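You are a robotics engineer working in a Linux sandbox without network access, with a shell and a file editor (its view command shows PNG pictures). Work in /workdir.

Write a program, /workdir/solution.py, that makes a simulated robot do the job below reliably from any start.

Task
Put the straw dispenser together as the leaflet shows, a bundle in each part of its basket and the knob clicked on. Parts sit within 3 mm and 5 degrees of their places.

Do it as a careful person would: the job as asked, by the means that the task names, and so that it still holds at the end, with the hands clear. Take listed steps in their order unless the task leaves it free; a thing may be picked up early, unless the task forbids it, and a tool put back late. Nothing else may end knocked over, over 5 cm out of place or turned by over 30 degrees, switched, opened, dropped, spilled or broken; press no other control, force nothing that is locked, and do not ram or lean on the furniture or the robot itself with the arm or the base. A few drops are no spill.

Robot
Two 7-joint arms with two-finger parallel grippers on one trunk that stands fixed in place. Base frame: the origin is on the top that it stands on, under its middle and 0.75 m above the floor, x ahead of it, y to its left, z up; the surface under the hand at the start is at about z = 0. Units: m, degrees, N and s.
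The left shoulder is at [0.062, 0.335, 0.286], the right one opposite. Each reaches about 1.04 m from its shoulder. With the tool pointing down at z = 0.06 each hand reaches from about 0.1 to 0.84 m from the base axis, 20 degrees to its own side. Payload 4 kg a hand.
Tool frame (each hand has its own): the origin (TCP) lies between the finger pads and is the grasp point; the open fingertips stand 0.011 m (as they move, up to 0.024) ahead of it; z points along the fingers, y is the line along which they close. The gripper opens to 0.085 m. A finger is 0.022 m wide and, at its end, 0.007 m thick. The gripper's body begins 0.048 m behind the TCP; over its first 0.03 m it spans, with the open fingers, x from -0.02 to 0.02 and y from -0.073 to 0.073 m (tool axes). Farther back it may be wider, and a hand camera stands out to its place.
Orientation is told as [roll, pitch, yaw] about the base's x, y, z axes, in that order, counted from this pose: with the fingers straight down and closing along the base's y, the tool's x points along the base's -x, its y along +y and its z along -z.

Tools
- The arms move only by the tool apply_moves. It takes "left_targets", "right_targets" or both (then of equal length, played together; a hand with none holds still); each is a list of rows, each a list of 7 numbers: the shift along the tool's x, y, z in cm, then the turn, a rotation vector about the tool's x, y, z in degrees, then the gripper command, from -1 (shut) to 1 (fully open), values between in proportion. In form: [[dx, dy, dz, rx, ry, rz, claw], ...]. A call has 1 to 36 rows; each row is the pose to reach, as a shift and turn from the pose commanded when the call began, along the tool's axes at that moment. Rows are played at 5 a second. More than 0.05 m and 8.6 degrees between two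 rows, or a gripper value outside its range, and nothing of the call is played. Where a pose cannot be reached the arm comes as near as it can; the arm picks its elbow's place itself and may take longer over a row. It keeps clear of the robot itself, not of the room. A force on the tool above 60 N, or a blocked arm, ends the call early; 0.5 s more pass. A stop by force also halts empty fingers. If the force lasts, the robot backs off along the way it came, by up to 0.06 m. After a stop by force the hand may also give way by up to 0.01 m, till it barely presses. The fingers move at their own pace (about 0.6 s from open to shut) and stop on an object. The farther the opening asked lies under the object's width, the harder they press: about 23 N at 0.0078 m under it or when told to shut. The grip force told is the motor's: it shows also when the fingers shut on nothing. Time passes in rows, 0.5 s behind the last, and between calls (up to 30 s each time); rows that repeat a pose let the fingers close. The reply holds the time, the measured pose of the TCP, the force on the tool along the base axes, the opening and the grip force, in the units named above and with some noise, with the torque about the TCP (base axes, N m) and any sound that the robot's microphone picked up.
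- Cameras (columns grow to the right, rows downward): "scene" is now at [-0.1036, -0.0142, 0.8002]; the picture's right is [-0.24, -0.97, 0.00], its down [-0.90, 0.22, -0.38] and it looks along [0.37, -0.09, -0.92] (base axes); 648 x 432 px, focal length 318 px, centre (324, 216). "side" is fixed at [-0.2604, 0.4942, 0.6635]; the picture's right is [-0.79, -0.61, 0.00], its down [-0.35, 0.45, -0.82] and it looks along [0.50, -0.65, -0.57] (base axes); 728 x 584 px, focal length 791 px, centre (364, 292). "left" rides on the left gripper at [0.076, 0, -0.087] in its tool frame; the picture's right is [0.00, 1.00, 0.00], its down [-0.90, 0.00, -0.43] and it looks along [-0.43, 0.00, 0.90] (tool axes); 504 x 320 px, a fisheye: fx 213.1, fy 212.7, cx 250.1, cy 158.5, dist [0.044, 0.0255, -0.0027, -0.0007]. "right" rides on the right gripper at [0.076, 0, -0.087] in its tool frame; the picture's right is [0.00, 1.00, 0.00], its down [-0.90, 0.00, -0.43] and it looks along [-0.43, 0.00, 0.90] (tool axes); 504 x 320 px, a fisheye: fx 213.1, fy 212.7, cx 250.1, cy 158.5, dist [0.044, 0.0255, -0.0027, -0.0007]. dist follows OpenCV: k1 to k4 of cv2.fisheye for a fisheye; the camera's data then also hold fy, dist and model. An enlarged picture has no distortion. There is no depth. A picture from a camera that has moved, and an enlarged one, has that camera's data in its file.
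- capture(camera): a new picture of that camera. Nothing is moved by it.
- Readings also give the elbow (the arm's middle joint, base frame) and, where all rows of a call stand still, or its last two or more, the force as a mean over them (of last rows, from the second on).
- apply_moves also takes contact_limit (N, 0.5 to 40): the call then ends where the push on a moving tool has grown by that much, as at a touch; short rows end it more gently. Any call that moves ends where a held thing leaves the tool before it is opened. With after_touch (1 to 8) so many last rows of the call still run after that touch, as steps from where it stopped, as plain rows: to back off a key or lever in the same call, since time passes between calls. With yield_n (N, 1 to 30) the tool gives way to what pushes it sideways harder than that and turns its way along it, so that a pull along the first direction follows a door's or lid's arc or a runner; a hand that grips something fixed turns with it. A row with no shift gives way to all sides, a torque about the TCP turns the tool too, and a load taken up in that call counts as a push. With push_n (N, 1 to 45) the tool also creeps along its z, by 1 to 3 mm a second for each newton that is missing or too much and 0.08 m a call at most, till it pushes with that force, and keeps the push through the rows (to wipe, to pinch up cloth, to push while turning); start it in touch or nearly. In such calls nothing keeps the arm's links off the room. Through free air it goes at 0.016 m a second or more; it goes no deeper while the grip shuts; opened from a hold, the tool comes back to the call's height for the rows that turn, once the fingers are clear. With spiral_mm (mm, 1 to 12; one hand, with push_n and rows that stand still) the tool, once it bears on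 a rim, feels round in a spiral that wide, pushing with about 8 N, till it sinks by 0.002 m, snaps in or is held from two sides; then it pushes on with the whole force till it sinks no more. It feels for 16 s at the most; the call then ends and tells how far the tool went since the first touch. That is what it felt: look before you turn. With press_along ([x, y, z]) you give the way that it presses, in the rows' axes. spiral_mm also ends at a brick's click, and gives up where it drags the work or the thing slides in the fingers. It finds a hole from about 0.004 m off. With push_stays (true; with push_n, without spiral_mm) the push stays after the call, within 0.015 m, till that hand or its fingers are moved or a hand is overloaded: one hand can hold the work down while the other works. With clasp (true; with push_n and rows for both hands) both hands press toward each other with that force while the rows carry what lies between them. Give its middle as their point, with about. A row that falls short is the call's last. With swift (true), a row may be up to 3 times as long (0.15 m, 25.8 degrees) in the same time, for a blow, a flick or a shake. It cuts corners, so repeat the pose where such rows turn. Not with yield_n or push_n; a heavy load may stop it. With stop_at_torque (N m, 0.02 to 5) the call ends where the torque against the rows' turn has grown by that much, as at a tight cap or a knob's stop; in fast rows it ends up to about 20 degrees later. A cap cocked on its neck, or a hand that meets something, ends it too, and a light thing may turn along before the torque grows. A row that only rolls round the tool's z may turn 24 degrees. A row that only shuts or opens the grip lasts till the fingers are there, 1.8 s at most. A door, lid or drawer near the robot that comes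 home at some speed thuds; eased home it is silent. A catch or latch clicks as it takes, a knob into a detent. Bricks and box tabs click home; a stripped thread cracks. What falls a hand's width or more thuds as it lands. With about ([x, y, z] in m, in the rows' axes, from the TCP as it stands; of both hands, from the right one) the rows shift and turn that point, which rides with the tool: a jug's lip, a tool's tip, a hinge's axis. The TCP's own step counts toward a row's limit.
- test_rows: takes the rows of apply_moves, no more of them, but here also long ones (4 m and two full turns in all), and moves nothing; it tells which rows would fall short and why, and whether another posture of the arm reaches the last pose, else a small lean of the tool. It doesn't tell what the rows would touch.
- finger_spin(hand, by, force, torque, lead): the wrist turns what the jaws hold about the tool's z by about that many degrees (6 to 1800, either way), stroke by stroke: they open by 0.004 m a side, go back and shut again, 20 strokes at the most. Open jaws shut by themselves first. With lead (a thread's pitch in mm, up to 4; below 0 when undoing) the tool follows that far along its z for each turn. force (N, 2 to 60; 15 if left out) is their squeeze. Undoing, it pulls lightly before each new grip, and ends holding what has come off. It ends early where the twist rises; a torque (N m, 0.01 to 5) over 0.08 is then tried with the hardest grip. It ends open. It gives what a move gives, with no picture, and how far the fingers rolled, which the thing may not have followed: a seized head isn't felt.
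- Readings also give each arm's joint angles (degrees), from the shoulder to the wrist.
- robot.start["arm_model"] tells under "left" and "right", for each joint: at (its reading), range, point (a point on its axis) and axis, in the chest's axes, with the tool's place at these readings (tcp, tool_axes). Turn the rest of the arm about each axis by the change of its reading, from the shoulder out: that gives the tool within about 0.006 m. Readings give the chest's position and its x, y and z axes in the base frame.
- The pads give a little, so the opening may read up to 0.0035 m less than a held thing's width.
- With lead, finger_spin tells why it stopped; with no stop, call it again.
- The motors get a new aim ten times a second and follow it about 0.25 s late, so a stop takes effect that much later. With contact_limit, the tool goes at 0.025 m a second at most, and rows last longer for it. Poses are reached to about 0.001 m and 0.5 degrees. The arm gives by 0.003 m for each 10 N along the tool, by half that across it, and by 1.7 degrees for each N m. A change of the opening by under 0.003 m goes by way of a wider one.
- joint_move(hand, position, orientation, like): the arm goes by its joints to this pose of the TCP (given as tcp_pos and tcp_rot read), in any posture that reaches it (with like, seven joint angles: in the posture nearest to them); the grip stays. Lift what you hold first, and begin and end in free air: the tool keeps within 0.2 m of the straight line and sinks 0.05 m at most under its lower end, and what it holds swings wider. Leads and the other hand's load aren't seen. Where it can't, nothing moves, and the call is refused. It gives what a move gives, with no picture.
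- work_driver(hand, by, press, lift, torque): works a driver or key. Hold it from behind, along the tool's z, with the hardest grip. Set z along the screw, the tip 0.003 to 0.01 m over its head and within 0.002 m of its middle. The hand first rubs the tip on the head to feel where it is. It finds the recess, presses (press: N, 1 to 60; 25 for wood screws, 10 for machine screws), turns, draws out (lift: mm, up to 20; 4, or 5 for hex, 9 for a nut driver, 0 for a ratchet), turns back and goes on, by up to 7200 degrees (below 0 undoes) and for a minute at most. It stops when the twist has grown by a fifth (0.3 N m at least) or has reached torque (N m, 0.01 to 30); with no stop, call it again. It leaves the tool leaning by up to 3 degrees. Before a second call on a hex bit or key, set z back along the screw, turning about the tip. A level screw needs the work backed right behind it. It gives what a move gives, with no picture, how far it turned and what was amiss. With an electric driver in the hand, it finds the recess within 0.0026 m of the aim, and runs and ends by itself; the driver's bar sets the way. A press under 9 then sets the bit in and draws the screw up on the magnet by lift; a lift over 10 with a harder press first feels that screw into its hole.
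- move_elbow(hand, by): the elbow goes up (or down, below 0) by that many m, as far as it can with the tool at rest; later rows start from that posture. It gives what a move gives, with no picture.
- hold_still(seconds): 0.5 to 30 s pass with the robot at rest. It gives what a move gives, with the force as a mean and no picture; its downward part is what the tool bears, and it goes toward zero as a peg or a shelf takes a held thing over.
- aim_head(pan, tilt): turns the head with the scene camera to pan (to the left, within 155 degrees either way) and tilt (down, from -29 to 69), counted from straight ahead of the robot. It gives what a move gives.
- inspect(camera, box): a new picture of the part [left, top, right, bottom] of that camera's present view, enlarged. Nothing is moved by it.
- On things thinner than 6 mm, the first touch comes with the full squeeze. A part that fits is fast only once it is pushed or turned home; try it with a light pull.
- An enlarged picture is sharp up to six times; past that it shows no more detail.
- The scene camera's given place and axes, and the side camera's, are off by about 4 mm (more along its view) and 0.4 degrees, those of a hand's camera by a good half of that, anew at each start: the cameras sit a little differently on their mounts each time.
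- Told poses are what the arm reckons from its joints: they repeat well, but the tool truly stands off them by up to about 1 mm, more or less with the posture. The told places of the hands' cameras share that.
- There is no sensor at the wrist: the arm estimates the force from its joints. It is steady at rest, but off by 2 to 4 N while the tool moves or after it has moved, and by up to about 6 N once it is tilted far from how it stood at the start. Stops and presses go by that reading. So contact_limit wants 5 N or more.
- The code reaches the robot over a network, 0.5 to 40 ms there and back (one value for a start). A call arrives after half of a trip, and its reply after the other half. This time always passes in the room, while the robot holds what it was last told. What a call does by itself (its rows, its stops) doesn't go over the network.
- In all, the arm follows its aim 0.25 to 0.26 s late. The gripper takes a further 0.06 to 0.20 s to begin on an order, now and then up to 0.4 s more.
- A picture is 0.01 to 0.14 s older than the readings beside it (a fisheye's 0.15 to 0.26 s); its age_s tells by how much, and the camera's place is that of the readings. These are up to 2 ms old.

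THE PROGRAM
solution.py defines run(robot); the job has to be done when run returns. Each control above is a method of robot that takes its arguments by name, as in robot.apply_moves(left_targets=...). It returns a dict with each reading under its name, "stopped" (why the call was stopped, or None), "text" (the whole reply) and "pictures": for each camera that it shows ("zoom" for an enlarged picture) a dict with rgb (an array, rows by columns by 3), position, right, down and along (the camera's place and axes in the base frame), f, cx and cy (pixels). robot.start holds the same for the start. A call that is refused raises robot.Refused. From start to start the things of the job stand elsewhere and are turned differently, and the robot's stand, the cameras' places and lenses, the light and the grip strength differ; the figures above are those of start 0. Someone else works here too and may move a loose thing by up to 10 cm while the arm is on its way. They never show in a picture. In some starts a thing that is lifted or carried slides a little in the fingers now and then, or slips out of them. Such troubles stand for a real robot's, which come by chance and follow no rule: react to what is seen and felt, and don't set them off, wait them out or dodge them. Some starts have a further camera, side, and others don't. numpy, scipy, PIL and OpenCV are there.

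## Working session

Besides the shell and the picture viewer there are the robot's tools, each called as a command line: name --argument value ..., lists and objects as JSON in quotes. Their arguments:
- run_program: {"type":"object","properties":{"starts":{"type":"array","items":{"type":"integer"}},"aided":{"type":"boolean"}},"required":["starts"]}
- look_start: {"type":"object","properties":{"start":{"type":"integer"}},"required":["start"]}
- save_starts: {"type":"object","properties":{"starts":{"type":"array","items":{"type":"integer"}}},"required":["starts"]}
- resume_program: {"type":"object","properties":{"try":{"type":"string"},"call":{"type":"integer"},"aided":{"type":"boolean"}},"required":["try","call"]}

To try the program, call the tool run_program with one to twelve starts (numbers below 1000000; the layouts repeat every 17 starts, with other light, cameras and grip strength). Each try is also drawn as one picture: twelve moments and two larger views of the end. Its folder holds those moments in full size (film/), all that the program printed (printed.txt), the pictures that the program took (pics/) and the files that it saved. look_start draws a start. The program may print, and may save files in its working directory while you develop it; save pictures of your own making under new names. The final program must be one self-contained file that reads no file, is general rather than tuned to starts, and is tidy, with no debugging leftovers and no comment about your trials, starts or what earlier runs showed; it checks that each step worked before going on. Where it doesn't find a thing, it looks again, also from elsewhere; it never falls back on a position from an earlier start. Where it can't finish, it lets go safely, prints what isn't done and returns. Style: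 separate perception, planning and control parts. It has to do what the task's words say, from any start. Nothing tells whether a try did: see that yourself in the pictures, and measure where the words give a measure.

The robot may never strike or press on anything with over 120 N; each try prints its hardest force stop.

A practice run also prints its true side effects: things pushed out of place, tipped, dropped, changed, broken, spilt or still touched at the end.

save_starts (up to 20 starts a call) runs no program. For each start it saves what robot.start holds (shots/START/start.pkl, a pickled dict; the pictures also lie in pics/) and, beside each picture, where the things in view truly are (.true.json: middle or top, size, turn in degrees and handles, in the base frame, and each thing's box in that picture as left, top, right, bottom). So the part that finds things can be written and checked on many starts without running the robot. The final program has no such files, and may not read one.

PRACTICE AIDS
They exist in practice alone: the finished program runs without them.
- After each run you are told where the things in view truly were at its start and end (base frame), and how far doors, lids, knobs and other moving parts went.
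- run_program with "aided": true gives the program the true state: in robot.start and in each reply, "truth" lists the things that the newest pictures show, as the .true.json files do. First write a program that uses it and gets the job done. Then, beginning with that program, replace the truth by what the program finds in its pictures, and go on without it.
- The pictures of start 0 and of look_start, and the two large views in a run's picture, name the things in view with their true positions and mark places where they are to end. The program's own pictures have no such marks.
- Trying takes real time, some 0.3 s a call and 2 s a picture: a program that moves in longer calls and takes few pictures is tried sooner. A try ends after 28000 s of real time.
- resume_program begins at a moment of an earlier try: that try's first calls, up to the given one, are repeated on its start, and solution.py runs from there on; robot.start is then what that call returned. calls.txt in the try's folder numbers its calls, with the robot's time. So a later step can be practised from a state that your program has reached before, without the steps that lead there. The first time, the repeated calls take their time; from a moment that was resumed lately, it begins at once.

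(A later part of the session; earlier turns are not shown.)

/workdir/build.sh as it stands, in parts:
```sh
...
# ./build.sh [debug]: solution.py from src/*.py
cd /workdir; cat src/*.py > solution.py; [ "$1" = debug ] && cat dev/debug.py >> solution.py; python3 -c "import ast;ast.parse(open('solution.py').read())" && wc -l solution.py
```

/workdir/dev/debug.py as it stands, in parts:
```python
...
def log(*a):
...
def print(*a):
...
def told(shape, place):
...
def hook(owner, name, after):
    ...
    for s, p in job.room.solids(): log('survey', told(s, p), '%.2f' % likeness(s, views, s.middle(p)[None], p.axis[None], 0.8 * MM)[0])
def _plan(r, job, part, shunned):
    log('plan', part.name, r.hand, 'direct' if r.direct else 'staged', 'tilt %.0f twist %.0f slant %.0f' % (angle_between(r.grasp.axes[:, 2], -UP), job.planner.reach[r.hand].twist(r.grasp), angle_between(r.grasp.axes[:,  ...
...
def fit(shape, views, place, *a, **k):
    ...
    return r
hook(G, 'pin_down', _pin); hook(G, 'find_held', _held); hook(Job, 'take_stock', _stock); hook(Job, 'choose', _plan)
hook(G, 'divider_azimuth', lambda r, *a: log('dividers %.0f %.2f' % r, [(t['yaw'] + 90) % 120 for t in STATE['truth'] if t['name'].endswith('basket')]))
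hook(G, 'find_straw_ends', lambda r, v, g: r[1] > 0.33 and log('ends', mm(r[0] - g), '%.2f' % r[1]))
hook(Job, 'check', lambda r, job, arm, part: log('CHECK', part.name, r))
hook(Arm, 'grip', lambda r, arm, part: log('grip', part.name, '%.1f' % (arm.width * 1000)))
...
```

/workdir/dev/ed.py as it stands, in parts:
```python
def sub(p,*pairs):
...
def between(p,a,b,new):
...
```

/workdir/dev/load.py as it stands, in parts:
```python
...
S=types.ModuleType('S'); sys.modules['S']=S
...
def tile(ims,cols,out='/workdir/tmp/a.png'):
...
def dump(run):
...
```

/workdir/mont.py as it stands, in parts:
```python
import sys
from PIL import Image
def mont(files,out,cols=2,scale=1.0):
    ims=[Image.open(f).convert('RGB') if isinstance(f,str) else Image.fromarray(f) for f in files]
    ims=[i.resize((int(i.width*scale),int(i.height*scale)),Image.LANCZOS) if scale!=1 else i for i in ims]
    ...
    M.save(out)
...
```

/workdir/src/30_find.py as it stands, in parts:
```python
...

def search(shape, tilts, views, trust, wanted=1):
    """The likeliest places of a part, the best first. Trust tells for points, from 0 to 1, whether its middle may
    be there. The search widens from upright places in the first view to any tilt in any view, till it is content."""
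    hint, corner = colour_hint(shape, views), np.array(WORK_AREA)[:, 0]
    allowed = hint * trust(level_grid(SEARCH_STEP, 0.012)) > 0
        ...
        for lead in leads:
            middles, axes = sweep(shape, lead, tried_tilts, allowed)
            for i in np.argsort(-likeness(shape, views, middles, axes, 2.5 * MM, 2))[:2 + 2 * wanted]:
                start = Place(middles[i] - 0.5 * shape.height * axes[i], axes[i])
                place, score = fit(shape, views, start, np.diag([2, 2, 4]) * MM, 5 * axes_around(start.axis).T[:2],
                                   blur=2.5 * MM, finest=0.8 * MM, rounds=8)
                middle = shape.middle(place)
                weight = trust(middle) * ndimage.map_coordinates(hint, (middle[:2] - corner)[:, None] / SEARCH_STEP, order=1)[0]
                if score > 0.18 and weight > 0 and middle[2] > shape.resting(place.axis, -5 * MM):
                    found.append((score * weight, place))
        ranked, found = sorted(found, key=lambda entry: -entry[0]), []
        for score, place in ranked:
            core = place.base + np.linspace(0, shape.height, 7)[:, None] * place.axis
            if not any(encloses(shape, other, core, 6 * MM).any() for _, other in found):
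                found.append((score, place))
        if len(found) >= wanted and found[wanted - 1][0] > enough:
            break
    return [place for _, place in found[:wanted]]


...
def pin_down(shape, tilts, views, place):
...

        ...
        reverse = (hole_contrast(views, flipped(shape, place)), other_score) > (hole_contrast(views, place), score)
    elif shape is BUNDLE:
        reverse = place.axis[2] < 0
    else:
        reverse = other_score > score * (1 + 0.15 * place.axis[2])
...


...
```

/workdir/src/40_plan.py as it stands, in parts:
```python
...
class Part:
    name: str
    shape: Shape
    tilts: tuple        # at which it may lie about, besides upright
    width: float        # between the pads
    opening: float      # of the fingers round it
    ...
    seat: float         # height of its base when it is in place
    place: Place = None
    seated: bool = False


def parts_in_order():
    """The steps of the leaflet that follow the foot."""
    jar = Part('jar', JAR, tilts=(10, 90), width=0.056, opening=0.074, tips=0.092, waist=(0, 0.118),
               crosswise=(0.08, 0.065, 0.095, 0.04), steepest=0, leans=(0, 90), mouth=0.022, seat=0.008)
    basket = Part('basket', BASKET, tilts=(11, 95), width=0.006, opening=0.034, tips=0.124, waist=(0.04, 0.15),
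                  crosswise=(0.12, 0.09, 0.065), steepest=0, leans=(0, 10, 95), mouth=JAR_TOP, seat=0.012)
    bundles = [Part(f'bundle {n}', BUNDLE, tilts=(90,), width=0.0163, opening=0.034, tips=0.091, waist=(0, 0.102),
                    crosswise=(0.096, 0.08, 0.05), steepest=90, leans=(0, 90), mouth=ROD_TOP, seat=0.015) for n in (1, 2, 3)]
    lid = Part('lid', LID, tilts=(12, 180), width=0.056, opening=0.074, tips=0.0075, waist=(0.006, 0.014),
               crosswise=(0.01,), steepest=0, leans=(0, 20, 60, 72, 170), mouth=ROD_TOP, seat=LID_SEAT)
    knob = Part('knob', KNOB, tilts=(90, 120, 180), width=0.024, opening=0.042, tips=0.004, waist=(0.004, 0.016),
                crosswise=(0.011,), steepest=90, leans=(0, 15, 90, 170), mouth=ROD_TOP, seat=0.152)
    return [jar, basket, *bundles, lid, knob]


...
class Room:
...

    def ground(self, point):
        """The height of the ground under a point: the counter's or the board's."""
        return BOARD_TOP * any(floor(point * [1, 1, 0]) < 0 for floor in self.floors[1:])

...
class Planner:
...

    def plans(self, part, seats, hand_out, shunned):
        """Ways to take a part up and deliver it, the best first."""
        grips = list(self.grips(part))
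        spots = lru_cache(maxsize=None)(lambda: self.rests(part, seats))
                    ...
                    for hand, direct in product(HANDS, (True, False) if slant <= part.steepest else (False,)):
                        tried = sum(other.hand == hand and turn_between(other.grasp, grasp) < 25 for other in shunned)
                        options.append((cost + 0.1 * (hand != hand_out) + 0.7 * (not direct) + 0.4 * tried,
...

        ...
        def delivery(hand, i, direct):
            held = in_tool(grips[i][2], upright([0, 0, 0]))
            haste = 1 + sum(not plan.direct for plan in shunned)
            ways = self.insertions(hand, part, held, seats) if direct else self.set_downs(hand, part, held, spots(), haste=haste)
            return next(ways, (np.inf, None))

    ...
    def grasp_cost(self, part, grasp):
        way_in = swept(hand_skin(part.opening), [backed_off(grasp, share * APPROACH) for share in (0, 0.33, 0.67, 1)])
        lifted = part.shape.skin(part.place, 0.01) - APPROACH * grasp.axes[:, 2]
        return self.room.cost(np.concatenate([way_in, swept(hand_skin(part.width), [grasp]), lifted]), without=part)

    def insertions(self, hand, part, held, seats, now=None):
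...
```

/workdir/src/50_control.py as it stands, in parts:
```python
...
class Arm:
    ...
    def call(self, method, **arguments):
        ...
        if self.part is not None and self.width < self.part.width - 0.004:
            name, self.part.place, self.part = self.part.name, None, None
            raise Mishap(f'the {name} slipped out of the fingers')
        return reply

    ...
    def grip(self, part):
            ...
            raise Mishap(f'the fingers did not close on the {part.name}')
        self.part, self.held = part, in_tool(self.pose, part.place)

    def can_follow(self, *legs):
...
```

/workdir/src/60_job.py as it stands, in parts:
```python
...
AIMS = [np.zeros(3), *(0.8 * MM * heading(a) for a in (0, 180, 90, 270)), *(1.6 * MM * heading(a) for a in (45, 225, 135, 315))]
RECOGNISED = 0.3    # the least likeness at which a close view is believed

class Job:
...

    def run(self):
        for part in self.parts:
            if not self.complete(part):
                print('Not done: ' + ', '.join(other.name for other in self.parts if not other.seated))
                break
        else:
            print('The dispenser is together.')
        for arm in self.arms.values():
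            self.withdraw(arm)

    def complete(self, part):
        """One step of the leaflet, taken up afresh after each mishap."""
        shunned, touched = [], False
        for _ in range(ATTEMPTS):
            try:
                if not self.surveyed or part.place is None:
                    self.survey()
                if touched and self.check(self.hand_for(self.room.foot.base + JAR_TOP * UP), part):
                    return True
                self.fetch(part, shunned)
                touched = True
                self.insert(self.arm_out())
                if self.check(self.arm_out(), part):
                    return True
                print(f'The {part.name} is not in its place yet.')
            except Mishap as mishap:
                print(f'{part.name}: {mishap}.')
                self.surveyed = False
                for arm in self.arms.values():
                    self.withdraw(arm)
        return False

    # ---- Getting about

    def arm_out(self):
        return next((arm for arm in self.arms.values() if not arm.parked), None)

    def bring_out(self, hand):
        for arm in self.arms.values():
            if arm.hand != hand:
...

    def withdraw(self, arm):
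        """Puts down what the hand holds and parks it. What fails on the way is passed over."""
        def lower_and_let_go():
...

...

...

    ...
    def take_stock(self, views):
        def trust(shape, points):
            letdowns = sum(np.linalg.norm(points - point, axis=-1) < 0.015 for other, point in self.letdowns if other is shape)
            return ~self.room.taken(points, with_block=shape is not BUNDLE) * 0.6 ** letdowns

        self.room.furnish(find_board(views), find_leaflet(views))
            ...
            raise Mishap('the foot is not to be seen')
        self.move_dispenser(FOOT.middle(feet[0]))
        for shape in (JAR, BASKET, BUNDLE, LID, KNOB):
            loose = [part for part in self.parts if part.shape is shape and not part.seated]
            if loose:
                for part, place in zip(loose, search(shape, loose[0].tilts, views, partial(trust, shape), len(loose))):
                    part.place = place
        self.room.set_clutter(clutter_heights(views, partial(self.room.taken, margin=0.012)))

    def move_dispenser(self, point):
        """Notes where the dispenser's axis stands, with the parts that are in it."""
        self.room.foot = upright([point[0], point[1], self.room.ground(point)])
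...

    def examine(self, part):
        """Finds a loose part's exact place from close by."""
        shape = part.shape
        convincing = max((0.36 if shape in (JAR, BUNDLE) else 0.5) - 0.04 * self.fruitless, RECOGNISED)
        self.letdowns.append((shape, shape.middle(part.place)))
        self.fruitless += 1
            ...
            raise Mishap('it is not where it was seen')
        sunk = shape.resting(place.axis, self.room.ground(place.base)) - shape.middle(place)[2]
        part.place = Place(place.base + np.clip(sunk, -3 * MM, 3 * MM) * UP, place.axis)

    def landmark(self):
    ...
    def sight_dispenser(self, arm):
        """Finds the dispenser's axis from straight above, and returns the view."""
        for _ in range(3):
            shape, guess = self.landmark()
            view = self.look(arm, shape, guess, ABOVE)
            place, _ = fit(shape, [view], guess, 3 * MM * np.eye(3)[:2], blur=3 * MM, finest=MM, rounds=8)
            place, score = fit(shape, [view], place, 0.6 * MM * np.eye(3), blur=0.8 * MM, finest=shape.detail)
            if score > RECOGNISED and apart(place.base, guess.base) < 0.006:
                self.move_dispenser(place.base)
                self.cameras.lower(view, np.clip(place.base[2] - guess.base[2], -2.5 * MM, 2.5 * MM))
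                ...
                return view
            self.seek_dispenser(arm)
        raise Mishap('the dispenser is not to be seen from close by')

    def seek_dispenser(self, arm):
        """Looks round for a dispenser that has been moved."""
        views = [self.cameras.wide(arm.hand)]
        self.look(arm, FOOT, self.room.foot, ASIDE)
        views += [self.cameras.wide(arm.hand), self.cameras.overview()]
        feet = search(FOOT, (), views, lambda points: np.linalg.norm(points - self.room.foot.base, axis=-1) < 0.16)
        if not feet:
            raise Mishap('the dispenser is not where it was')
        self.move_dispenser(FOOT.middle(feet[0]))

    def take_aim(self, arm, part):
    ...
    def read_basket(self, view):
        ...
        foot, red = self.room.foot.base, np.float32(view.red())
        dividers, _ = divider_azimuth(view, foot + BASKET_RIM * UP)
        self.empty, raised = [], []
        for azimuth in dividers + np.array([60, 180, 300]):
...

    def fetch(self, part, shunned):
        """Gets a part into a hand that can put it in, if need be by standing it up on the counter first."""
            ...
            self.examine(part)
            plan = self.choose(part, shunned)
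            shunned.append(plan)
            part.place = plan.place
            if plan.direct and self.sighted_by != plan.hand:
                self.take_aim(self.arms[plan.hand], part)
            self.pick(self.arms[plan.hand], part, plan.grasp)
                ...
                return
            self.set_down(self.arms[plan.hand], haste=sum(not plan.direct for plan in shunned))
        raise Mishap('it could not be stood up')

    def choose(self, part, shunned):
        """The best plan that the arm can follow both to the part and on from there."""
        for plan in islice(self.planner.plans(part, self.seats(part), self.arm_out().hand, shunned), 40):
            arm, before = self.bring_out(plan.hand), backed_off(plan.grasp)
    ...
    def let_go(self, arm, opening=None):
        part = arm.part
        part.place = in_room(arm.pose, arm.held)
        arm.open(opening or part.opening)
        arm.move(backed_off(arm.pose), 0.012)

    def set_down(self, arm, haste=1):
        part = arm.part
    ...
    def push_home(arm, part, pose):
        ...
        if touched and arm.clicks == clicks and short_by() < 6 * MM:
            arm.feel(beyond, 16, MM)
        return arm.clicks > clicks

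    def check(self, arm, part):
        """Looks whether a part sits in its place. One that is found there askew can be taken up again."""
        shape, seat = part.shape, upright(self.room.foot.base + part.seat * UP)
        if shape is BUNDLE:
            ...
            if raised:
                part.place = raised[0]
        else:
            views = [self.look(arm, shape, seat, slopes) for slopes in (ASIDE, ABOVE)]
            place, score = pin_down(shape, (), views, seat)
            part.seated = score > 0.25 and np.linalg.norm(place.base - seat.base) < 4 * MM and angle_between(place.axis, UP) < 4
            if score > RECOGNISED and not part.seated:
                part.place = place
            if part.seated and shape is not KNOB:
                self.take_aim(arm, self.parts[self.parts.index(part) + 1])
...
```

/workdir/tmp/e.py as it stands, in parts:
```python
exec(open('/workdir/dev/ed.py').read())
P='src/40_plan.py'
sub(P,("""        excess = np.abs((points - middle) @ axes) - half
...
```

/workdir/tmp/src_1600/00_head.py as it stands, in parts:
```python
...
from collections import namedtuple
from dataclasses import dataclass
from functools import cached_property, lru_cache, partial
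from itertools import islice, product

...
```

```bash
cd /workdir && cat src/20_shape.py
```

```text
# ---- The parts: solids of revolution, fitted to the edges in pictures ---------------------------------

class Shape:
    """The profile goes round the section as (radius, height, crease), in mm. The crease tells how well
    that circle shows where it is not on the outline."""
    CELL, RIM, POINTS = 0.25 * MM, 0.03, 160

    def __init__(self, profile, outline=1.0, clear=False, channel='colour', blank=(0, 0)):
        self.corners = np.array(profile, float)[:, :2] * MM
        self.creases = np.array(profile, float)[:, 2]
        self.radius, self.height = self.corners.max(axis=0)
        self.outline, self.clear, self.channel, self.blank = outline, clear, channel, np.array(blank) * MM
        self.detail = (0.7 if channel == 'red' else 0.25) * MM      # how closely the profile suits the real edges
        self.contours = {}
        section = np.zeros(np.int32([self.height + 2 * self.RIM, self.radius + self.RIM] / np.float64(self.CELL)), np.uint8)
        cv2.fillPoly(section, [np.int32(np.round((self.corners + [0, self.RIM]) / self.CELL))], 1)
        self.distances = self.CELL * (ndimage.distance_transform_edt(1 - section) - ndimage.distance_transform_edt(section))

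    def middle(self, place):
        return place.base + 0.5 * self.height * place.axis

    def top(self, place):
        return place.base + self.height * place.axis

    def distance(self, place, points):
        """How far the points lie outside the part, up to about RIM."""
        offsets = points - place.base
        height = offsets @ place.axis
        radius = np.sqrt(np.maximum(np.einsum('...i,...i', offsets, offsets) - height ** 2, 0))
        cells = [np.clip(v / self.CELL + 0.5, 0, n - 1).astype(int)
                 for v, n in zip((height + self.RIM, radius), self.distances.shape)]
        return self.distances[tuple(cells)]

    def resting(self, axis, ground):
        """The height of the part's middle when it rests on level ground with this axis."""
        across = np.sqrt(max(1 - axis[2] ** 2, 0))
        return ground + np.max(self.corners[:, 0] * across - (self.corners[:, 1] - self.height / 2) * axis[2])

    def skin(self, place, step=6 * MM):
        """Points all over the part's surface."""
        rings = [a + (b - a) * s for a, b in zip(self.corners, np.roll(self.corners, -1, axis=0))
                 for s in np.arange(0, 1, step / max(np.linalg.norm(b - a), step))]
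        local = [[r * np.cos(a), r * np.sin(a), z] for r, z in rings
                 for a in np.linspace(0, 2 * np.pi, 1 + int(2 * np.pi * r / step), endpoint=False)]
        return place.base + np.array(local) @ axes_around(place.axis).T

    def contour(self, slant, octave):
        """Points and tangents of the edges seen by a camera in the part's own x-z plane."""
        if (slant, octave) not in self.contours:
            eye = 2.0 ** (octave / 4) * heading(0, slant) + [0, 0, self.height / 2]
            points, tangents, weights = map(np.concatenate, zip(*self.circles(eye), *self.flanks(eye)))
            rays = unit(eye - points)
            weights = weights * np.linalg.norm(np.cross(rays, tangents), axis=1)
            weights[(points[:, 2] > self.blank[0]) & (points[:, 2] < self.blank[1])] = 0
            if not self.clear:
                steps = np.geomspace(0.5 * MM, np.hypot(self.height, 2 * self.radius), 50)[:, None, None]
                hidden = self.distance(Place(np.zeros(3), UP), points + steps * rays).min(axis=0) < -2.5 * self.CELL
                weights[hidden] = 0
            chosen = np.searchsorted(np.cumsum(weights), (np.arange(self.POINTS) + 0.5) / self.POINTS * weights.sum())
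            self.contours[slant, octave] = np.float32([points[chosen], tangents[chosen]])
        return self.contours[slant, octave]

    def circles(self, eye, count=120):
        angles = (np.arange(count) + 0.5) * 2 * np.pi / count
        outward = np.column_stack([np.cos(angles), np.sin(angles), np.zeros(count)])
        sides = self.corners - np.roll(self.corners, 1, axis=0)
        for (radius, height), crease, before, after in zip(self.corners, self.creases, sides, np.roll(sides, -1, axis=0)):
            points = radius * outward + height * UP
            facing = [np.sum((eye - points) * (rise * outward - run * UP), axis=1) > 0 for run, rise in (before, after)]
            weights = np.maximum(crease, self.outline * (facing[0] != facing[1]) * (not self.clear))
            yield points, np.cross(UP, outward), weights * 2 * np.pi * radius / count

    def flanks(self, eye, count=30):
        shares = (np.arange(count)[:, None] + 0.5) / count
        for (r0, z0), (r1, z1) in zip(self.corners, np.roll(self.corners, -1, axis=0)):
            if z1 > z0 and max(r0, r1) > 0:
                cosine = (r0 + (eye[2] - z0) * (r1 - r0) / (z1 - z0)) / max(eye[0], 1e-6)
                for sine in np.sqrt(1 - cosine ** 2) * np.array([1, -1]) if abs(cosine) < 1 else ():
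                    start, end = np.array([[r0 * cosine, r0 * sine, z0], [r1 * cosine, r1 * sine, z1]])
                    yield (start + shares * (end - start), np.tile(unit(end - start), (count, 1)),
                           np.full(count, self.outline * np.linalg.norm(end - start) / count))

    def edges(self, eye, middles, axes, stride=1):
        """The contours for many places at once, in the base frame."""
        toward = eye - middles
        distance = np.linalg.norm(toward, axis=1)
        slants = np.degrees(np.arccos(np.clip(np.sum(toward * axes, axis=1) / distance, -1, 1)))
        keys = np.round(slants / 2).astype(int) * 100 + np.round(4 * np.log2(distance)).astype(int) + 50
        kinds, index = np.unique(keys, return_inverse=True)
        local = np.array([self.contour(2 * (k // 100), k % 100 - 50)[:, ::stride] for k in kinds])[index]
        y = unit(np.cross(axes, toward) + 1e-9)
        frames = np.float32(np.stack([np.cross(y, axes), y, axes], axis=1))
        return np.float32(middles - 0.5 * self.height * axes)[:, None] + local[:, 0] @ frames, local[:, 1] @ frames


def likeness(shape, views, middles, axes, blur, stride=1):
    """For each place, the share of the shape's edges that the views show: 1 at best, about 0 by chance."""
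    total, count = np.zeros(len(middles)), np.zeros(len(middles))
    for view in views:
        near = np.flatnonzero(view.shows(middles, margin=-0.3))
        for batch in np.array_split(near, 1 + len(near) // 4000) if len(near) else ():
            points, tangents = shape.edges(view.origin, middles[batch], axes[batch], stride)
            support, seen = view.support(points, tangents, shape.channel, blur)
            total[batch] += support.mean(axis=1)
            count[batch] += seen.mean(axis=1)
    return total / np.maximum(count, 0.7 * min(len(views), 2))


def climb(score, spread, blurs, samples=80):
    """Seeks the offsets, of about this spread, with the best score, while the blur is made finer."""
    random = np.random.default_rng(0)
    spread = np.asarray(spread, float)
    mean, cover = np.zeros(len(spread)), np.eye(len(spread))
    ranks = np.log(samples / 5 + 0.5) - np.log(np.arange(1, samples // 5 + 1))
    for blur in blurs:
        steps = random.standard_normal((samples // 2, len(spread))) @ np.linalg.cholesky(cover).T
        steps = np.concatenate([steps, -steps])
        best = steps[np.argsort(-score((mean + steps) * spread, blur))[:len(ranks)]]
        mean = mean + ranks @ best / ranks.sum()
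        cover = 0.25 * cover + 0.75 * (best.T * ranks) @ best / ranks.sum() + 1e-9 * np.eye(len(spread))
    return mean * spread, float(score(mean[None] * spread, blurs[-1])[0])


def fit(shape, views, place, shifts, turns=(), blur=2 * MM, finest=0.3 * MM, rounds=14):
    """Shifts and turns a shape about its middle to suit the views. Shifts and turns are vectors that
    give both a freedom and its likely size. Returns the place and its likeness."""
    shifts, turns = np.reshape(shifts, (-1, 3)), np.reshape(turns, (-1, 3))

    def moved(offsets):
        swing = Rotation.from_rotvec(offsets[:, len(shifts):] @ turns, degrees=True)
        return shape.middle(place) + offsets[:, :len(shifts)] @ shifts, swing.apply(place.axis)

    offsets, score = climb(lambda x, b: likeness(shape, views, *moved(x), b, 2 if b > 1.5 * finest else 1),
                           np.ones(len(shifts) + len(turns)), np.maximum(np.geomspace(blur, finest / 2, rounds), finest))
    (middle,), (axis,) = moved(offsets[None])
    return Place(middle - 0.5 * shape.height * axis, axis), score


FOOT = Shape([(0, 0, 0), (50, 0, 0.2), (50, 8, 1), (30.5, 22, 1), (28.5, 20, 0.3), (28.5, 8, 0.5), (0, 8, 0)],
             outline=0.25)
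JAR = Shape([(0, 0, 0), (28, 0, 0.5), (28, 118, 1), (25.8, 118, 1), (25, 116, 0), (25, 4, 1), (0, 4, 0)], clear=True)
BASKET = Shape([(0, 0, 0), (24.5, 0, 0.1), (24.5, 36, 1), (23, 36, 1), (23, 2, 0), (3, 2, 0), (3, 150.5, 0),
                (1.8, 152, 1), (0, 152, 0)], outline=0.6)
BUNDLE = Shape([(0, 0, 0), (7.9, 0, 0), (7.9, 39, 1), (7.9, 63, 1), (7.9, 102, 0), (0, 102, 0)],
               channel='red', blank=(39.1, 62.9))
LID = Shape([(3.6, 0, 1), (24.5, 0, 0.3), (24.5, 6, 0), (28, 6, 0.2), (28, 14, 1), (18, 19.5, 0), (3.6, 21.7, 2)],
            outline=0.3)
KNOB = Shape([(0, 12, 0), (3, 12, 0), (3, 2, 0), (4.5, 0, 1), (8.8, 0, 1), (12, 4, 0.1), (12, 16.2, 0.1), (9, 22, 1),
              (0, 22.7, 0)])
JAR_RIM = Shape([(28, 0, 0), (28, 2, 1), (25.8, 2, 1), (25, 0, 0)], outline=0, clear=True)
```

```bash
cd /workdir && cat dev/ed.py && cat > tmp/e1.py <<'EOF'
exec(open('/workdir/dev/ed.py').read())
sub('src/30_find.py',
('''def search(shape, tilts, views, trust, wanted=1):
    """The likeliest places of a part, the best first. Trust tells for points, from 0 to 1, whether its middle may
    be there. The search widens from upright places in the first view to any tilt in any view, till it is content."""
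''','''def best_fits(shape, views, middles, axes, count):
    """Fits a shape from the likeliest few of the given places. Yields (place, likeness)."""
    for i in np.argsort(-likeness(shape, views, middles, axes, 2.5 * MM, 2))[:count]:
        start = Place(middles[i] - 0.5 * shape.height * axes[i], axes[i])
        yield fit(shape, views, start, np.diag([2, 2, 4]) * MM, 5 * axes_around(start.axis).T[:2],
                  blur=2.5 * MM, finest=0.8 * MM, rounds=8)


def find_stuck(shape, views, low, high):
    """The likeliest place of a part that has stuck on its way down from one point to another, with its likeness."""
    across = np.arange(-15, 15.1, 3) * MM
    bases = low + grid(across, across, np.arange(0, high[2] - low[2] + 6 * MM, 6 * MM))
    axes = np.array(resting_axes(shape, [0, 8, 16, 24], 9 * MM))
    middles = (bases[:, None] + 0.5 * shape.height * axes).reshape(-1, 3)
    axes = np.tile(axes, (len(bases), 1))
    leads = np.argsort(-likeness(shape, views[:1], middles, axes, 1.7 * MM, 4))[:1000]
    return max(best_fits(shape, views, middles[leads], axes[leads], 4), key=lambda entry: entry[1])


def search(shape, tilts, views, trust, wanted=1):
    """The likeliest places of a part on the counter, as (place, score), the best first. Trust tells for points,
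    from 0 to 1, whether its middle may be there. The search widens from upright places in the first view
    to any tilt in any view, till it is content."""
'''),
('''            middles, axes = sweep(shape, lead, tried_tilts, allowed)
            for i in np.argsort(-likeness(shape, views, middles, axes, 2.5 * MM, 2))[:2 + 2 * wanted]:
                start = Place(middles[i] - 0.5 * shape.height * axes[i], axes[i])
                place, score = fit(shape, views, start, np.diag([2, 2, 4]) * MM, 5 * axes_around(start.axis).T[:2],
                                   blur=2.5 * MM, finest=0.8 * MM, rounds=8)
''','''            for place, score in best_fits(shape, views, *sweep(shape, lead, tried_tilts, allowed), 2 + 2 * wanted):
'''),
('''                    found.append((score * weight, place))
        ranked, found = sorted(found, key=lambda entry: -entry[0]), []
        for score, place in ranked:
''','''                    found.append((place, score * weight))
        ranked, found = sorted(found, key=lambda entry: -entry[1]), []
        for place, score in ranked:
'''),
('''.any() for _, other in found):
                found.append((score, place))
        if len(found) >= wanted and found[wanted - 1][0] > enough:
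            break
    return [place for _, place in found[:wanted]]
''','''.any() for other, _ in found):
                found.append((place, score))
        if len(found) >= wanted and found[wanted - 1][1] > enough:
            break
    return found[:wanted]
'''),
('''    elif shape is BUNDLE:
        reverse = place.axis[2] < 0
''','''    elif shape is BUNDLE or shape is not LID and abs(place.axis[2]) > 0.7:
        reverse = place.axis[2] < 0
'''))
EOF
python3 tmp/e1.py; cat > tmp/t20.py <<'EOF'
# stuck hypotheses vs ground search in re-surveys
import sys; sys.path.insert(0,'/workdir/dev')
from load import *
parts={p.name.split()[0]:p for p in S.parts_in_order()}
for run in sys.argv[1:]:
    D=dump(run)
    for k,d in enumerate([d for d in D if d['tag']=='survey']):
        T=d['truth']; V=d['views']
        if k==0: continue
        get=lambda n:[t for t in T if t['name'].endswith(n)]
        if not get('foot'): continue
        foot=np.array(get('foot')[0]['centre'])*[1,1,0]
        def seated(n):
            return [t for t in get(n) if np.hypot(*(np.array(t['centre'])-foot)[:2])<0.03]
        cur=None
        for n,z in (('jar',.067),('basket',.088),('bundle',.066),('lid',.131),('knob',.164)):
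            s=[t for t in seated(n) if abs(t['centre'][2]-z)<.003]
            if len(s)<(3 if n=='bundle' else 1): cur=n;break
        for n in {'jar':['jar'],'basket':['jar','basket'],'bundle':['basket'],'lid':['lid'],'knob':['lid','knob'],None:['knob']}[cur]:
            p=parts[n]; t0=time.time()
            pl,sc=S.find_stuck(p.shape,V,foot+p.seat*S.UP,foot+p.mouth*S.UP); dt=time.time()-t0
            tr=get(n); m=p.shape.middle(pl)
            g=S.search(p.shape,p.tilts,V,lambda P:(np.linalg.norm((P-foot)[...,:2],axis=-1)>0.05)*1.0)
            print(run[-8:],k,n,'stuck %.2f'%sc,((m-foot)*1000).round(),'tilt %.0f'%S.angle_between(pl.axis,S.UP),'| true',[(((np.array(t['centre'])-foot)*1000).round(),t['tilt']) for t in tr],'| ground',[('%.2f'%s,((p.shape.middle(q)-foot)*1000).round()) for q,s in g],'%.0fs'%dt,flush=True)
EOF
ls runs | tail -12; (python3 tmp/t20.py 019_start4 019_start9 019_start2 > tmp/o1.txt 2>&1 &  python3 tmp/t20.py 019_start5 019_start10 019_start13 > tmp/o2.txt 2>&1; wait); cat tmp/o1.txt tmp/o2.txt
```

```text
def sub(p,*pairs):
    p='/workdir/'+p; s=open(p).read()
    for a,b in pairs:
        assert s.count(a)==1,(p,a,s.count(a))
        s=s.replace(a,b)
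    open(p,'w').write(s)
def between(p,a,b,new):
    p='/workdir/'+p; s=open(p).read()
    i=s.index(a); j=s.index(b,i) if b else len(s)
    open(p,'w').write(s[:i]+new+s[j:])
016_start28
016_start29
016_start31
016_start34
018_start20
018_start31
019_start10
019_start13
019_start2
019_start4
019_start5
019_start9
Still running in the background as job /tmp/bash_jobs.1000/fd13fd6d947c (pid 5818).
```

```bash
cd /workdir && cat tmp/o1.txt tmp/o2.txt | cut -c1-220
```

```text
9_start4 1 jar stuck 0.21 [ 6.  7. 75.] tilt 8 | true [(array([114.,  71.,  59.]), 0)] | ground [('0.40', array([113.,  73.,  60.]))] 1s
9_start4 2 jar stuck 0.29 [ 1.  2. 69.] tilt 0 | true [(array([ 0.,  0., 67.]), 0)] | ground [('0.30', array([217., 257.,  69.]))] 1s
9_start4 2 basket stuck 0.53 [ 18.  -4. 189.] tilt 16 | true [(array([ 18.,  -6., 190.]), 16)] | ground [('0.30', array([197.,  36.,  92.]))] 1s
9_start4 3 jar stuck 0.21 [-27.  14.  78.] tilt 25 | true [(array([-1080.,  -887.,  -722.]), 90)] | ground [('0.31', array([219., 115.,  65.]))] 1s
9_start4 4 jar stuck 0.22 [-27.  15.  80.] tilt 26 | true [(array([-1080.,  -887.,  -722.]), 90)] | ground [('0.32', array([220., 114.,  64.]))] 1s
9_start4 5 jar stuck 0.22 [-23.  14.  73.] tilt 28 | true [(array([-1080.,  -887.,  -722.]), 90)] | ground [('0.29', array([219., 115.,  65.]))] 1s
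9_start4 6 jar stuck 0.22 [-19.  13.  69.] tilt 28 | true [(array([-1080.,  -887.,  -722.]), 90)] | ground [('0.31', array([215., 256.,  71.]))] 1s
9_start4 7 jar stuck 0.21 [-19.  13.  69.] tilt 28 | true [(array([-1080.,  -887.,  -722.]), 90)] | ground [('0.32', array([217., 256.,  70.]))] 1s
9_start4 8 jar stuck 0.21 [-20.  13.  71.] tilt 28 | true [(array([-1080.,  -887.,  -722.]), 90)] | ground [('0.33', array([209.,  56.,  78.]))] 1s
9_start4 9 jar stuck 0.23 [-24.  13.  74.] tilt 29 | true [(array([-1080.,  -887.,  -722.]), 90)] | ground [('0.32', array([209.,  56.,  78.]))] 1s
9_start5 1 jar stuck 0.20 [-21.  14.  75.] tilt 28 | true [(array([-75., 165.,  28.]), 90)] | ground [('0.44', array([-74., 164.,  28.]))] 1s
9_start5 2 jar stuck 0.41 [ 1. -0. 67.] tilt 1 | true [(array([ 0., -1., 67.]), 0)] | ground [('0.28', array([149., 592.,  26.]))] 1s
9_start5 2 basket stuck 0.30 [  2.  11. 165.] tilt 17 | true [(array([ 42., 127.,  76.]), 0)] | ground [('0.59', array([ 43., 126.,  75.]))] 1s
9_start5 3 jar stuck 0.40 [-1.  1. 70.] tilt 1 | true [(array([ 0., -1., 67.]), 0)] | ground [('0.27', array([ 215., -233.,   35.]))] 1s
9_start5 3 basket stuck 0.29 [-23.  18. 174.] tilt 31 | true [(array([ 42., 127.,  76.]), 0)] | ground [('0.50', array([ 40., 127.,  76.]))] 0s
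9_start5 4 jar stuck 0.49 [ 1. -2. 68.] tilt 0 | true [(array([ 0., -1., 67.]), 0)] | ground [('0.32', array([ 55., 429.,  33.]))] 1s
9_start5 4 basket stuck 0.25 [  2.   8. 171.] tilt 11 | true [(array([ 42., 127.,  76.]), 0)] | ground [('0.48', array([ 42., 126.,  74.]))] 1s
9_start5 5 jar stuck 0.41 [ 1. -0. 66.] tilt 1 | true [(array([ 0., -1., 67.]), 0)] | ground [('0.27', array([175., 269.,  69.]))] 1s
9_start5 5 basket stuck 0.29 [  2.  10. 164.] tilt 17 | true [(array([ 42., 127.,  76.]), 0)] | ground [('0.58', array([ 43., 126.,  74.]))] 0s
9_start5 6 jar stuck 0.38 [ 1.  0. 66.] tilt 2 | true [(array([ 0., -1., 67.]), 0)] | ground [('0.26', array([267., 550.,  37.]))] 1s
9_start5 6 basket stuck 0.27 [  2.  10. 160.] tilt 20 | true [(array([ 42., 127.,  76.]), 0)] | ground [('0.58', array([ 43., 126.,  74.]))] 1s
9_start5 7 jar stuck 0.35 [-1.  1. 70.] tilt 1 | true [(array([ 0.,  0., 67.]), 0)] | ground [('0.35', array([174., 126.,  68.]))] 1s
9_start5 7 basket stuck 0.27 [-20.  19. 175.] tilt 29 | true [(array([ 42., 127.,  76.]), 0)] | ground [('0.53', array([ 41., 127.,  74.]))] 1s
9_start5 8 jar stuck 0.34 [ 0.  1. 69.] tilt 1 | true [(array([ 0.,  0., 67.]), 0)] | ground [('0.32', array([173., 127.,  68.]))] 1s
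9_start5 8 basket stuck 0.30 [ -6.  12. 167.] tilt 19 | true [(array([ 42., 127.,  76.]), 0)] | ground [('0.53', array([ 42., 127.,  75.]))] 1s
9_start5 9 jar stuck 0.39 [ 2. -2. 68.] tilt 1 | true [(array([ 0.,  0., 67.]), 0)] | ground [('0.36', array([ 55., 429.,  34.]))] 1s
9_start5 9 basket stuck 0.25 [  6.  -9. 171.] tilt 7 | true [(array([ 42., 127.,  76.]), 0)] | ground [('0.53', array([ 42., 126.,  74.]))] 1s
9_start5 10 jar stuck 0.34 [ 2.  0. 66.] tilt 2 | true [(array([ 0.,  0., 67.]), 0)] | ground [('0.29', array([146., 588.,  32.]))] 1s
9_start5 10 basket stuck 0.26 [ -1.   6. 165.] tilt 11 | true [(array([ 42., 127.,  76.]), 0)] | ground [('0.53', array([ 43., 126.,  74.]))] 1s
9_start5 11 jar stuck 0.33 [-1.  1. 70.] tilt 1 | true [(array([ 0.,  0., 67.]), 0)] | ground [('0.34', array([175., 126.,  67.]))] 1s
9_start5 11 basket stuck 0.30 [ -7.  13. 168.] tilt 19 | true [(array([ 42., 127.,  76.]), 0)] | ground [('0.52', array([ 42., 127.,  75.]))] 0s
9_start5 12 jar stuck 0.39 [ 1. -2. 68.] tilt 1 | true [(array([ 0.,  0., 67.]), 0)] | ground [('0.36', array([ 55., 429.,  33.]))] 1s
9_start5 12 basket stuck 0.25 [  4.  -6. 160.] tilt 12 | true [(array([ 42., 127.,  76.]), 0)] | ground [('0.53', array([ 42., 126.,  73.]))] 0s
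_start10 1 jar stuck 0.20 [ 6.  2. 67.] tilt 6 | true [(array([ 118., -102.,   28.]), 90)] | ground [('0.49', array([ 117., -101.,   28.]))] 1s
```

```bash
cd /workdir && kill -- -$(cat /tmp/bash_jobs.1000/fd13fd6d947c/pid); cat > tmp/e2.py <<'EOF'
exec(open('/workdir/dev/ed.py').read())
sub('src/40_plan.py',
('''    shape: Shape
    tilts''','''    shape: Shape
    convincing: float   # the likeness that it has in close views, and other things have not
    tilts'''),
('''    place: Place = None
    seated: bool = False
''','''    place: Place = None
    seated: bool = False
    left_at: np.ndarray = None      # where it last left the fingers
    attempts: int = 0
    tried: list = field(default_factory=list)       # the plans that were tried on it
'''),
('''    jar = Part('jar', JAR, tilts=(10, 90), width=0.056, opening=0.074, tips=0.092, waist=(0, 0.118),
''','''    jar = Part('jar', JAR, convincing=0.36, tilts=(10, 90), width=0.056, opening=0.074, tips=0.092, waist=(0, 0.118),
'''),
('''    basket = Part('basket', BASKET, tilts=(11, 95), width=0.006, opening=0.034, tips=0.124, waist=(0.04, 0.15),
                  crosswise=(0.12, 0.09, 0.065), steepest=0, leans=(0, 10, 95), mouth=JAR_TOP, seat=0.012)
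    bundles = [Part(f'bundle {n}', BUNDLE, tilts=(90,), width=0.0163, opening=0.034, tips=0.091, waist=(0, 0.102),
                    crosswise=(0.096, 0.08, 0.05), steepest=90, leans=(0, 90), mouth=ROD_TOP, seat=0.015) for n in (1, 2, 3)]
    lid = Part('lid', LID, tilts=(12, 180), width=0.056, opening=0.074, tips=0.0075, waist=(0.006, 0.014),
               crosswise=(0.01,), steepest=0, leans=(0, 20, 60, 72, 170), mouth=ROD_TOP, seat=LID_SEAT)
    knob = Part('knob', KNOB, tilts=(90, 120, 180), width=0.024, opening=0.042, tips=0.004, waist=(0.004, 0.016),
                crosswise=(0.011,), steepest=90, leans=(0, 15, 90, 170), mouth=ROD_TOP, seat=0.152)
''','''    basket = Part('basket', BASKET, convincing=0.5, tilts=(11, 95), width=0.006, opening=0.034, tips=0.124,
                  waist=(0.04, 0.15), crosswise=(0.12, 0.09, 0.065), steepest=0, leans=(0, 10, 95),
                  mouth=JAR_TOP, seat=0.012)
    bundles = [Part(f'bundle {number}', BUNDLE, convincing=0.36, tilts=(90,), width=0.0163, opening=0.034, tips=0.091,
                    waist=(0, 0.102), crosswise=(0.096, 0.08, 0.05), steepest=90, leans=(0, 90),
                    mouth=ROD_TOP, seat=0.015) for number in (1, 2, 3)]
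    lid = Part('lid', LID, convincing=0.48, tilts=(12, 180), width=0.056, opening=0.074, tips=0.0075,
               waist=(0.006, 0.014), crosswise=(0.01,), steepest=0, leans=(0, 20, 60, 72, 170),
               mouth=ROD_TOP, seat=LID_SEAT)
    knob = Part('knob', KNOB, convincing=0.46, tilts=(90, 120, 180), width=0.024, opening=0.042, tips=0.004,
                waist=(0.004, 0.016), crosswise=(0.011,), steepest=90, leans=(0, 15, 90, 170),
                mouth=ROD_TOP, seat=0.152)
'''),
('''    def ground(self, point):
''','''    def on_dispenser(self, part):
        return apart(part.shape.middle(part.place), self.foot.base) < 0.045

    def lost_by_dispenser(self, part):
        return part.left_at is not None and apart(part.left_at, self.foot.base) < 0.1

    def ground(self, point):
'''),
('''    def plans(self, part, seats, hand_out, shunned):
        """Ways to take a part up and deliver it, the best first."""
''','''    def plans(self, part, seats, hand_out):
        """Ways to take a part up and deliver it, the best first. Those like one that was tried count as worse."""
'''),
('''< 25 for other in shunned)''','''< 25 for other in part.tried)'''),
('''            haste = 1 + sum(not plan.direct for plan in shunned)
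            ways = self.insertions(hand, part, held, seats) if direct else self.set_downs(hand, part, held, spots(), haste=haste)
''','''            haste = 1 + sum(not plan.direct for plan in part.tried)
            ways = (self.insertions(hand, part, held, seats) if direct else
                    self.set_downs(hand, part, held, spots(), haste=haste))
'''),
('''        way_in = swept(hand_skin(part.opening), [backed_off(grasp, share * APPROACH) for share in (0, 0.33, 0.67, 1)])
        lifted = part.shape.skin(part.place, 0.01) - APPROACH * grasp.axes[:, 2]
        return self.room.cost(np.concatenate([way_in, swept(hand_skin(part.width), [grasp]), lifted]), without=part)
''','''        way_in = [backed_off(grasp, share * APPROACH) for share in (0, 0.33, 0.67, 1)]
        points = [swept(hand_skin(part.opening), way_in), swept(hand_skin(part.width), [grasp])]
        if not self.room.on_dispenser(part):
            points.append(part.shape.skin(part.place, 0.01) - APPROACH * grasp.axes[:, 2])
        return self.room.cost(np.concatenate(points), without=part)
'''))
sub('src/00_head.py',('import dataclass\n','import dataclass, field\n'))
sub('src/50_control.py',
('''            name, self.part.place, self.part = self.part.name, None, None
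            raise Mishap(f'the {name} slipped out of the fingers')
''','''            part, self.part = self.part, None
            part.place, part.left_at = None, self.pose.point
            raise Mishap(f'the {part.name} slipped out of the fingers')
'''),
('''        self.part, self.held = part, in_tool(self.pose, part.place)
''','''        self.part, self.held, part.left_at = part, in_tool(self.pose, part.place), None
'''))
between('src/60_job.py','    def run(self):','    # ---- Getting about','''    def run(self):
        """Takes the leaflet's steps in their order, each afresh after a mishap."""
        while self.to_do() and self.to_do()[0].attempts < ATTEMPTS:
            part = self.to_do()[0]
            part.attempts += 1
            try:
                self.complete(part)
            except Mishap as mishap:
                print(f'{part.name}: {mishap}.')
                self.surveyed = False
                self.withdraw_arms()
        self.withdraw_arms()
        undone = ', '.join(part.name for part in self.to_do())
        print(f'Not done: {undone}.' if undone else 'The dispenser is together.')

    def to_do(self):
        return [part for part in self.parts if not part.seated]

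    def complete(self, part):
        if not self.surveyed or part.place is None:
            self.survey()
        if self.room.lost_by_dispenser(part) and self.fell_home(part):
            self.surveyed = False
            return
        self.fetch(part)
        self.insert(self.arm_out())
        if not self.check(self.arm_out(), part, 0.8 * RECOGNISED):
            raise Mishap('it does not sit in its place')

    def fell_home(self, part):
        """Whether a part that left the fingers by the dispenser sits in its place after all."""
        arm = self.hand_for(self.room.foot.base + JAR_TOP * UP)
        if self.check(arm, part, self.convincing(part) - 0.03) and part.shape is KNOB:
            part.seated = False
            self.press(arm, part)
            self.check(arm, part, RECOGNISED)
        return part.seated

''')
sub('src/60_job.py',
('''    def withdraw(self, arm):
''','''    def withdraw_arms(self):
        for arm in self.arms.values():
            self.withdraw(arm)

    def withdraw(self, arm):
'''),
('''        self.move_dispenser(FOOT.middle(feet[0]))
        for shape in (JAR, BASKET, BUNDLE, LID, KNOB):
            loose = [part for part in self.parts if part.shape is shape and not part.seated]
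            if loose:
                for part, place in zip(loose, search(shape, loose[0].tilts, views, partial(trust, shape), len(loose))):
                    part.place = place
''','''        self.move_dispenser(FOOT.middle(feet[0][0]))
        for shape, group in groupby(self.to_do(), lambda part: part.shape):
            loose = list(group)
            first, foot = loose[0], self.room.foot.base
            found = search(shape, first.tilts, views, partial(trust, shape), len(loose))
            if shape is not BUNDLE and self.room.lost_by_dispenser(first):
                place, score = find_stuck(shape, views, foot + first.seat * UP, foot + first.mouth * UP)
                found.append((place, score * faith(shape, shape.middle(place))))
            for part, (place, _) in zip(loose, sorted(found, key=lambda entry: -entry[1])):
                part.place = place
'''),
('''        def trust(shape, points):
            letdowns = sum(np.linalg.norm(points - point, axis=-1) < 0.015 for other, point in self.letdowns if other is shape)
            return ~self.room.taken(points, with_block=shape is not BUNDLE) * 0.6 ** letdowns
''','''        def faith(shape, points):
            return 0.6 ** sum(np.linalg.norm(points - point, axis=-1) < 0.015
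                              for other, point in self.letdowns if other is shape)

        def trust(shape, points):
            return ~self.room.taken(points, with_block=shape is not BUNDLE) * faith(shape, points)
'''),
('''    def examine(self, part):
        """Finds a loose part's exact place from close by."""
        shape = part.shape
        convincing = max((0.36 if shape in (JAR, BUNDLE) else 0.5) - 0.04 * self.fruitless, RECOGNISED)
''','''    def convincing(self, part):
        """The likeness at which a close view of a part is believed. It is eased while nothing better turns up."""
        return max(part.convincing - 0.04 * self.fruitless, RECOGNISED)

    def examine(self, part):
        """Finds a loose part's exact place from close by."""
        shape, convincing = part.shape, self.convincing(part)
'''),
('''        sunk = shape.resting(place.axis, self.room.ground(place.base)) - shape.middle(place)[2]
        part.place = Place(place.base + np.clip(sunk, -3 * MM, 3 * MM) * UP, place.axis)
''','''        part.place = place
        if not self.room.on_dispenser(part):
            sunk = shape.resting(place.axis, self.room.ground(place.base)) - shape.middle(place)[2]
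            part.place = Place(place.base + np.clip(sunk, -3 * MM, 3 * MM) * UP, place.axis)
'''),
('''        for _ in range(3):
            shape, guess = self.landmark()
''','''        for least in (0.45, 0.4, 0.35):
            shape, guess = self.landmark()
'''),
('''            if score > RECOGNISED and apart(place.base, guess.base) < 0.006:
''','''            if score > least and apart(place.base, guess.base) < 0.006:
'''),
('''            self.seek_dispenser(arm)
        raise Mishap('the dispenser is not to be seen from close by')
''','''            self.seek_dispenser(arm)
        if arm.part is None:
            self.doubt(LID if shape is LID else JAR)
        raise Mishap('the dispenser is not to be seen from close by')

    def doubt(self, shape):
        """Takes the part of this shape, and all that follow it, as not in place after all."""
        for part in dropwhile(lambda part: part.shape is not shape, self.parts):
            if part.seated:
                part.seated, part.left_at = False, self.room.foot.base
'''),
('''            raise Mishap('the dispenser is not where it was')
        self.move_dispenser(FOOT.middle(feet[0]))
''','''            raise Mishap('the dispenser is not where it was')
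        self.move_dispenser(FOOT.middle(feet[0][0]))
'''),
('''        dividers, _ = divider_azimuth(view, foot + BASKET_RIM * UP)
''','''        dividers, score = divider_azimuth(view, foot + BASKET_RIM * UP)
        if score < RECOGNISED:
            self.doubt(BASKET)
            raise Mishap('the basket is not to be seen in the jar')
'''),
('''    def fetch(self, part, shunned):''','''    def fetch(self, part):'''),
('''            plan = self.choose(part, shunned)
            shunned.append(plan)
            part.place = plan.place
            if plan.direct and self.sighted_by != plan.hand:
''','''            plan = self.choose(part)
            part.tried.append(plan)
            part.place = plan.place
            if plan.direct and self.sighted_by != plan.hand and not self.room.on_dispenser(part):
'''),
('''haste=sum(not plan.direct for plan in shunned))''','''haste=sum(not plan.direct for plan in part.tried))'''),
('''    def choose(self, part, shunned):''','''    def choose(self, part):'''),
('''self.arm_out().hand, shunned), 40)''','''self.arm_out().hand), 40)'''),
('''        part.place = in_room(arm.pose, arm.held)
        arm.open(opening or part.opening)
''','''        part.place, part.left_at = in_room(arm.pose, arm.held), arm.pose.point
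        arm.open(opening or part.opening)
'''),
('''        part = arm.part
        for attempt in range(3):
            self.see_held(arm)
''','''        part = arm.part
        if self.sighted_by != arm.hand:
            self.take_aim(arm, part)
        for attempt in range(3):
            self.see_held(arm)
'''),
('''            arm.feel(beyond, 16, MM)
        return arm.clicks > clicks
''','''            arm.feel(beyond, CLICK_FORCE, MM)
        return arm.clicks > clicks

    def press(self, arm, part):
        """Presses with shut fingers on a knob that has come onto the rod by itself."""
        arm.open(0.0)
        top = self.room.foot.base + (part.seat + part.shape.height) * UP
        pose = arm.reach.pose(top + tips_ahead(0.0) * UP, -UP, float(np.clip(arm.twist, -90, 90)))
        self.travel(arm, backed_off(pose, 0.03))
        arm.feel(backed_off(pose, -8 * MM), CLICK_FORCE, MM)
        arm.move(backed_off(pose, 0.03), 0.012)
'''),
('''    def check(self, arm, part):
        """Looks whether a part sits in its place. One that is found there askew can be taken up again."""
''','''    def check(self, arm, part, least):
        """Looks whether a part sits in its place, with at least this likeness."""
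'''),
('''                part.place = raised[0]
''','''                part.place, self.surveyed = raised[0], False
'''),
('''            part.seated = score > 0.25 and np.linalg.norm(place.base - seat.base) < 4 * MM and angle_between(place.axis, UP) < 4
            if score > RECOGNISED and not part.seated:
                part.place = place
''','''            in_place = np.linalg.norm(place.base - seat.base) < 4 * MM and angle_between(place.axis, UP) < 4
            part.seated = score > least and in_place
'''),
('''RECOGNISED = 0.3 ''','''CLICK_FORCE = 16
RECOGNISED = 0.3 '''))
sub('src/00_head.py',('import islice, product','import dropwhile, groupby, islice, product'))
sub('dev/debug.py',
('def _plan(r, job, part, shunned):','def _plan(r, job, part):'),
("lambda r, job, arm, part: log('CHECK'","lambda r, job, arm, part, least: log('CHECK'"),
("hook(G, 'pin_down', _pin);","hook(G, 'find_stuck', lambda r, s, *a: log('stuck', told(s, r[0]), '%.2f' % r[1])); hook(G, 'pin_down', _pin);"))
EOF
python3 tmp/e2.py && ./build.sh debug && grep -h -E "sight_dispenser" runs/01[3-9]*/log.txt | awk '{for(i=1;i<=NF;i++) if($i=="moved") print $6, $(i-1)}' | sort -k1,1 -k2,2n | awk '{a[$1]=a[$1]" "$2} END{for(k in a) print k, substr(a[k],1,330)}'; grep -h dividers runs/01[3-9]*/log.txt | awk '{print $7}' | sort -n | head -20 | tr '\n' ' '
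```

```text
1909 solution.py
[268.4  0.73
[267.9  0.81
rim  0.09 0.09 0.10 0.13 0.14 0.15 0.16 0.17 0.17 0.17 0.18 0.20 0.21 0.23 0.24 0.24 0.24 0.24 0.24 0.24 0.25 0.25 0.25 0.26 0.26 0.26 0.26 0.27 0.27 0.27 0.27 0.27 0.28 0.28 0.28 0.28 0.28 0.28 0.29 0.30 0.30 0.31 0.32 0.56 0.66 0.67 0.67 0.67 0.69 0.69 0.70 0.70 0.70 0.70 0.70 0.71 0.71 0.71 0.71 0.71 0.72 0.72 0.72 0.72 0.72 0.72
lid  0.67 0.71 0.71 0.71 0.73 0.73 0.74 0.76 0.76 0.76 0.76 0.77 0.78 0.78 0.78 0.78 0.79
foot  0.67 0.70 0.71 0.71 0.72 0.72 0.72 0.72 0.72 0.72 0.73 0.73 0.73 0.73 0.74 0.74 0.74 0.75 0.76
[266.6  0.83
[267.2  0.75
[266.9  0.78
[268.1  0.78
[268.2  0.71 0.74
[267.7  0.74 0.75
[267.8  0.74 0.75 0.75 0.80
-0.06 -0.06 -0.05 -0.02 [116.0] [116.0] [116.0] [116.0] [116.0] [116.0] [116.0] [116.0] [116.0] [116.0] 0.03 0.07 0.10 0.10 0.11 0.11 
```

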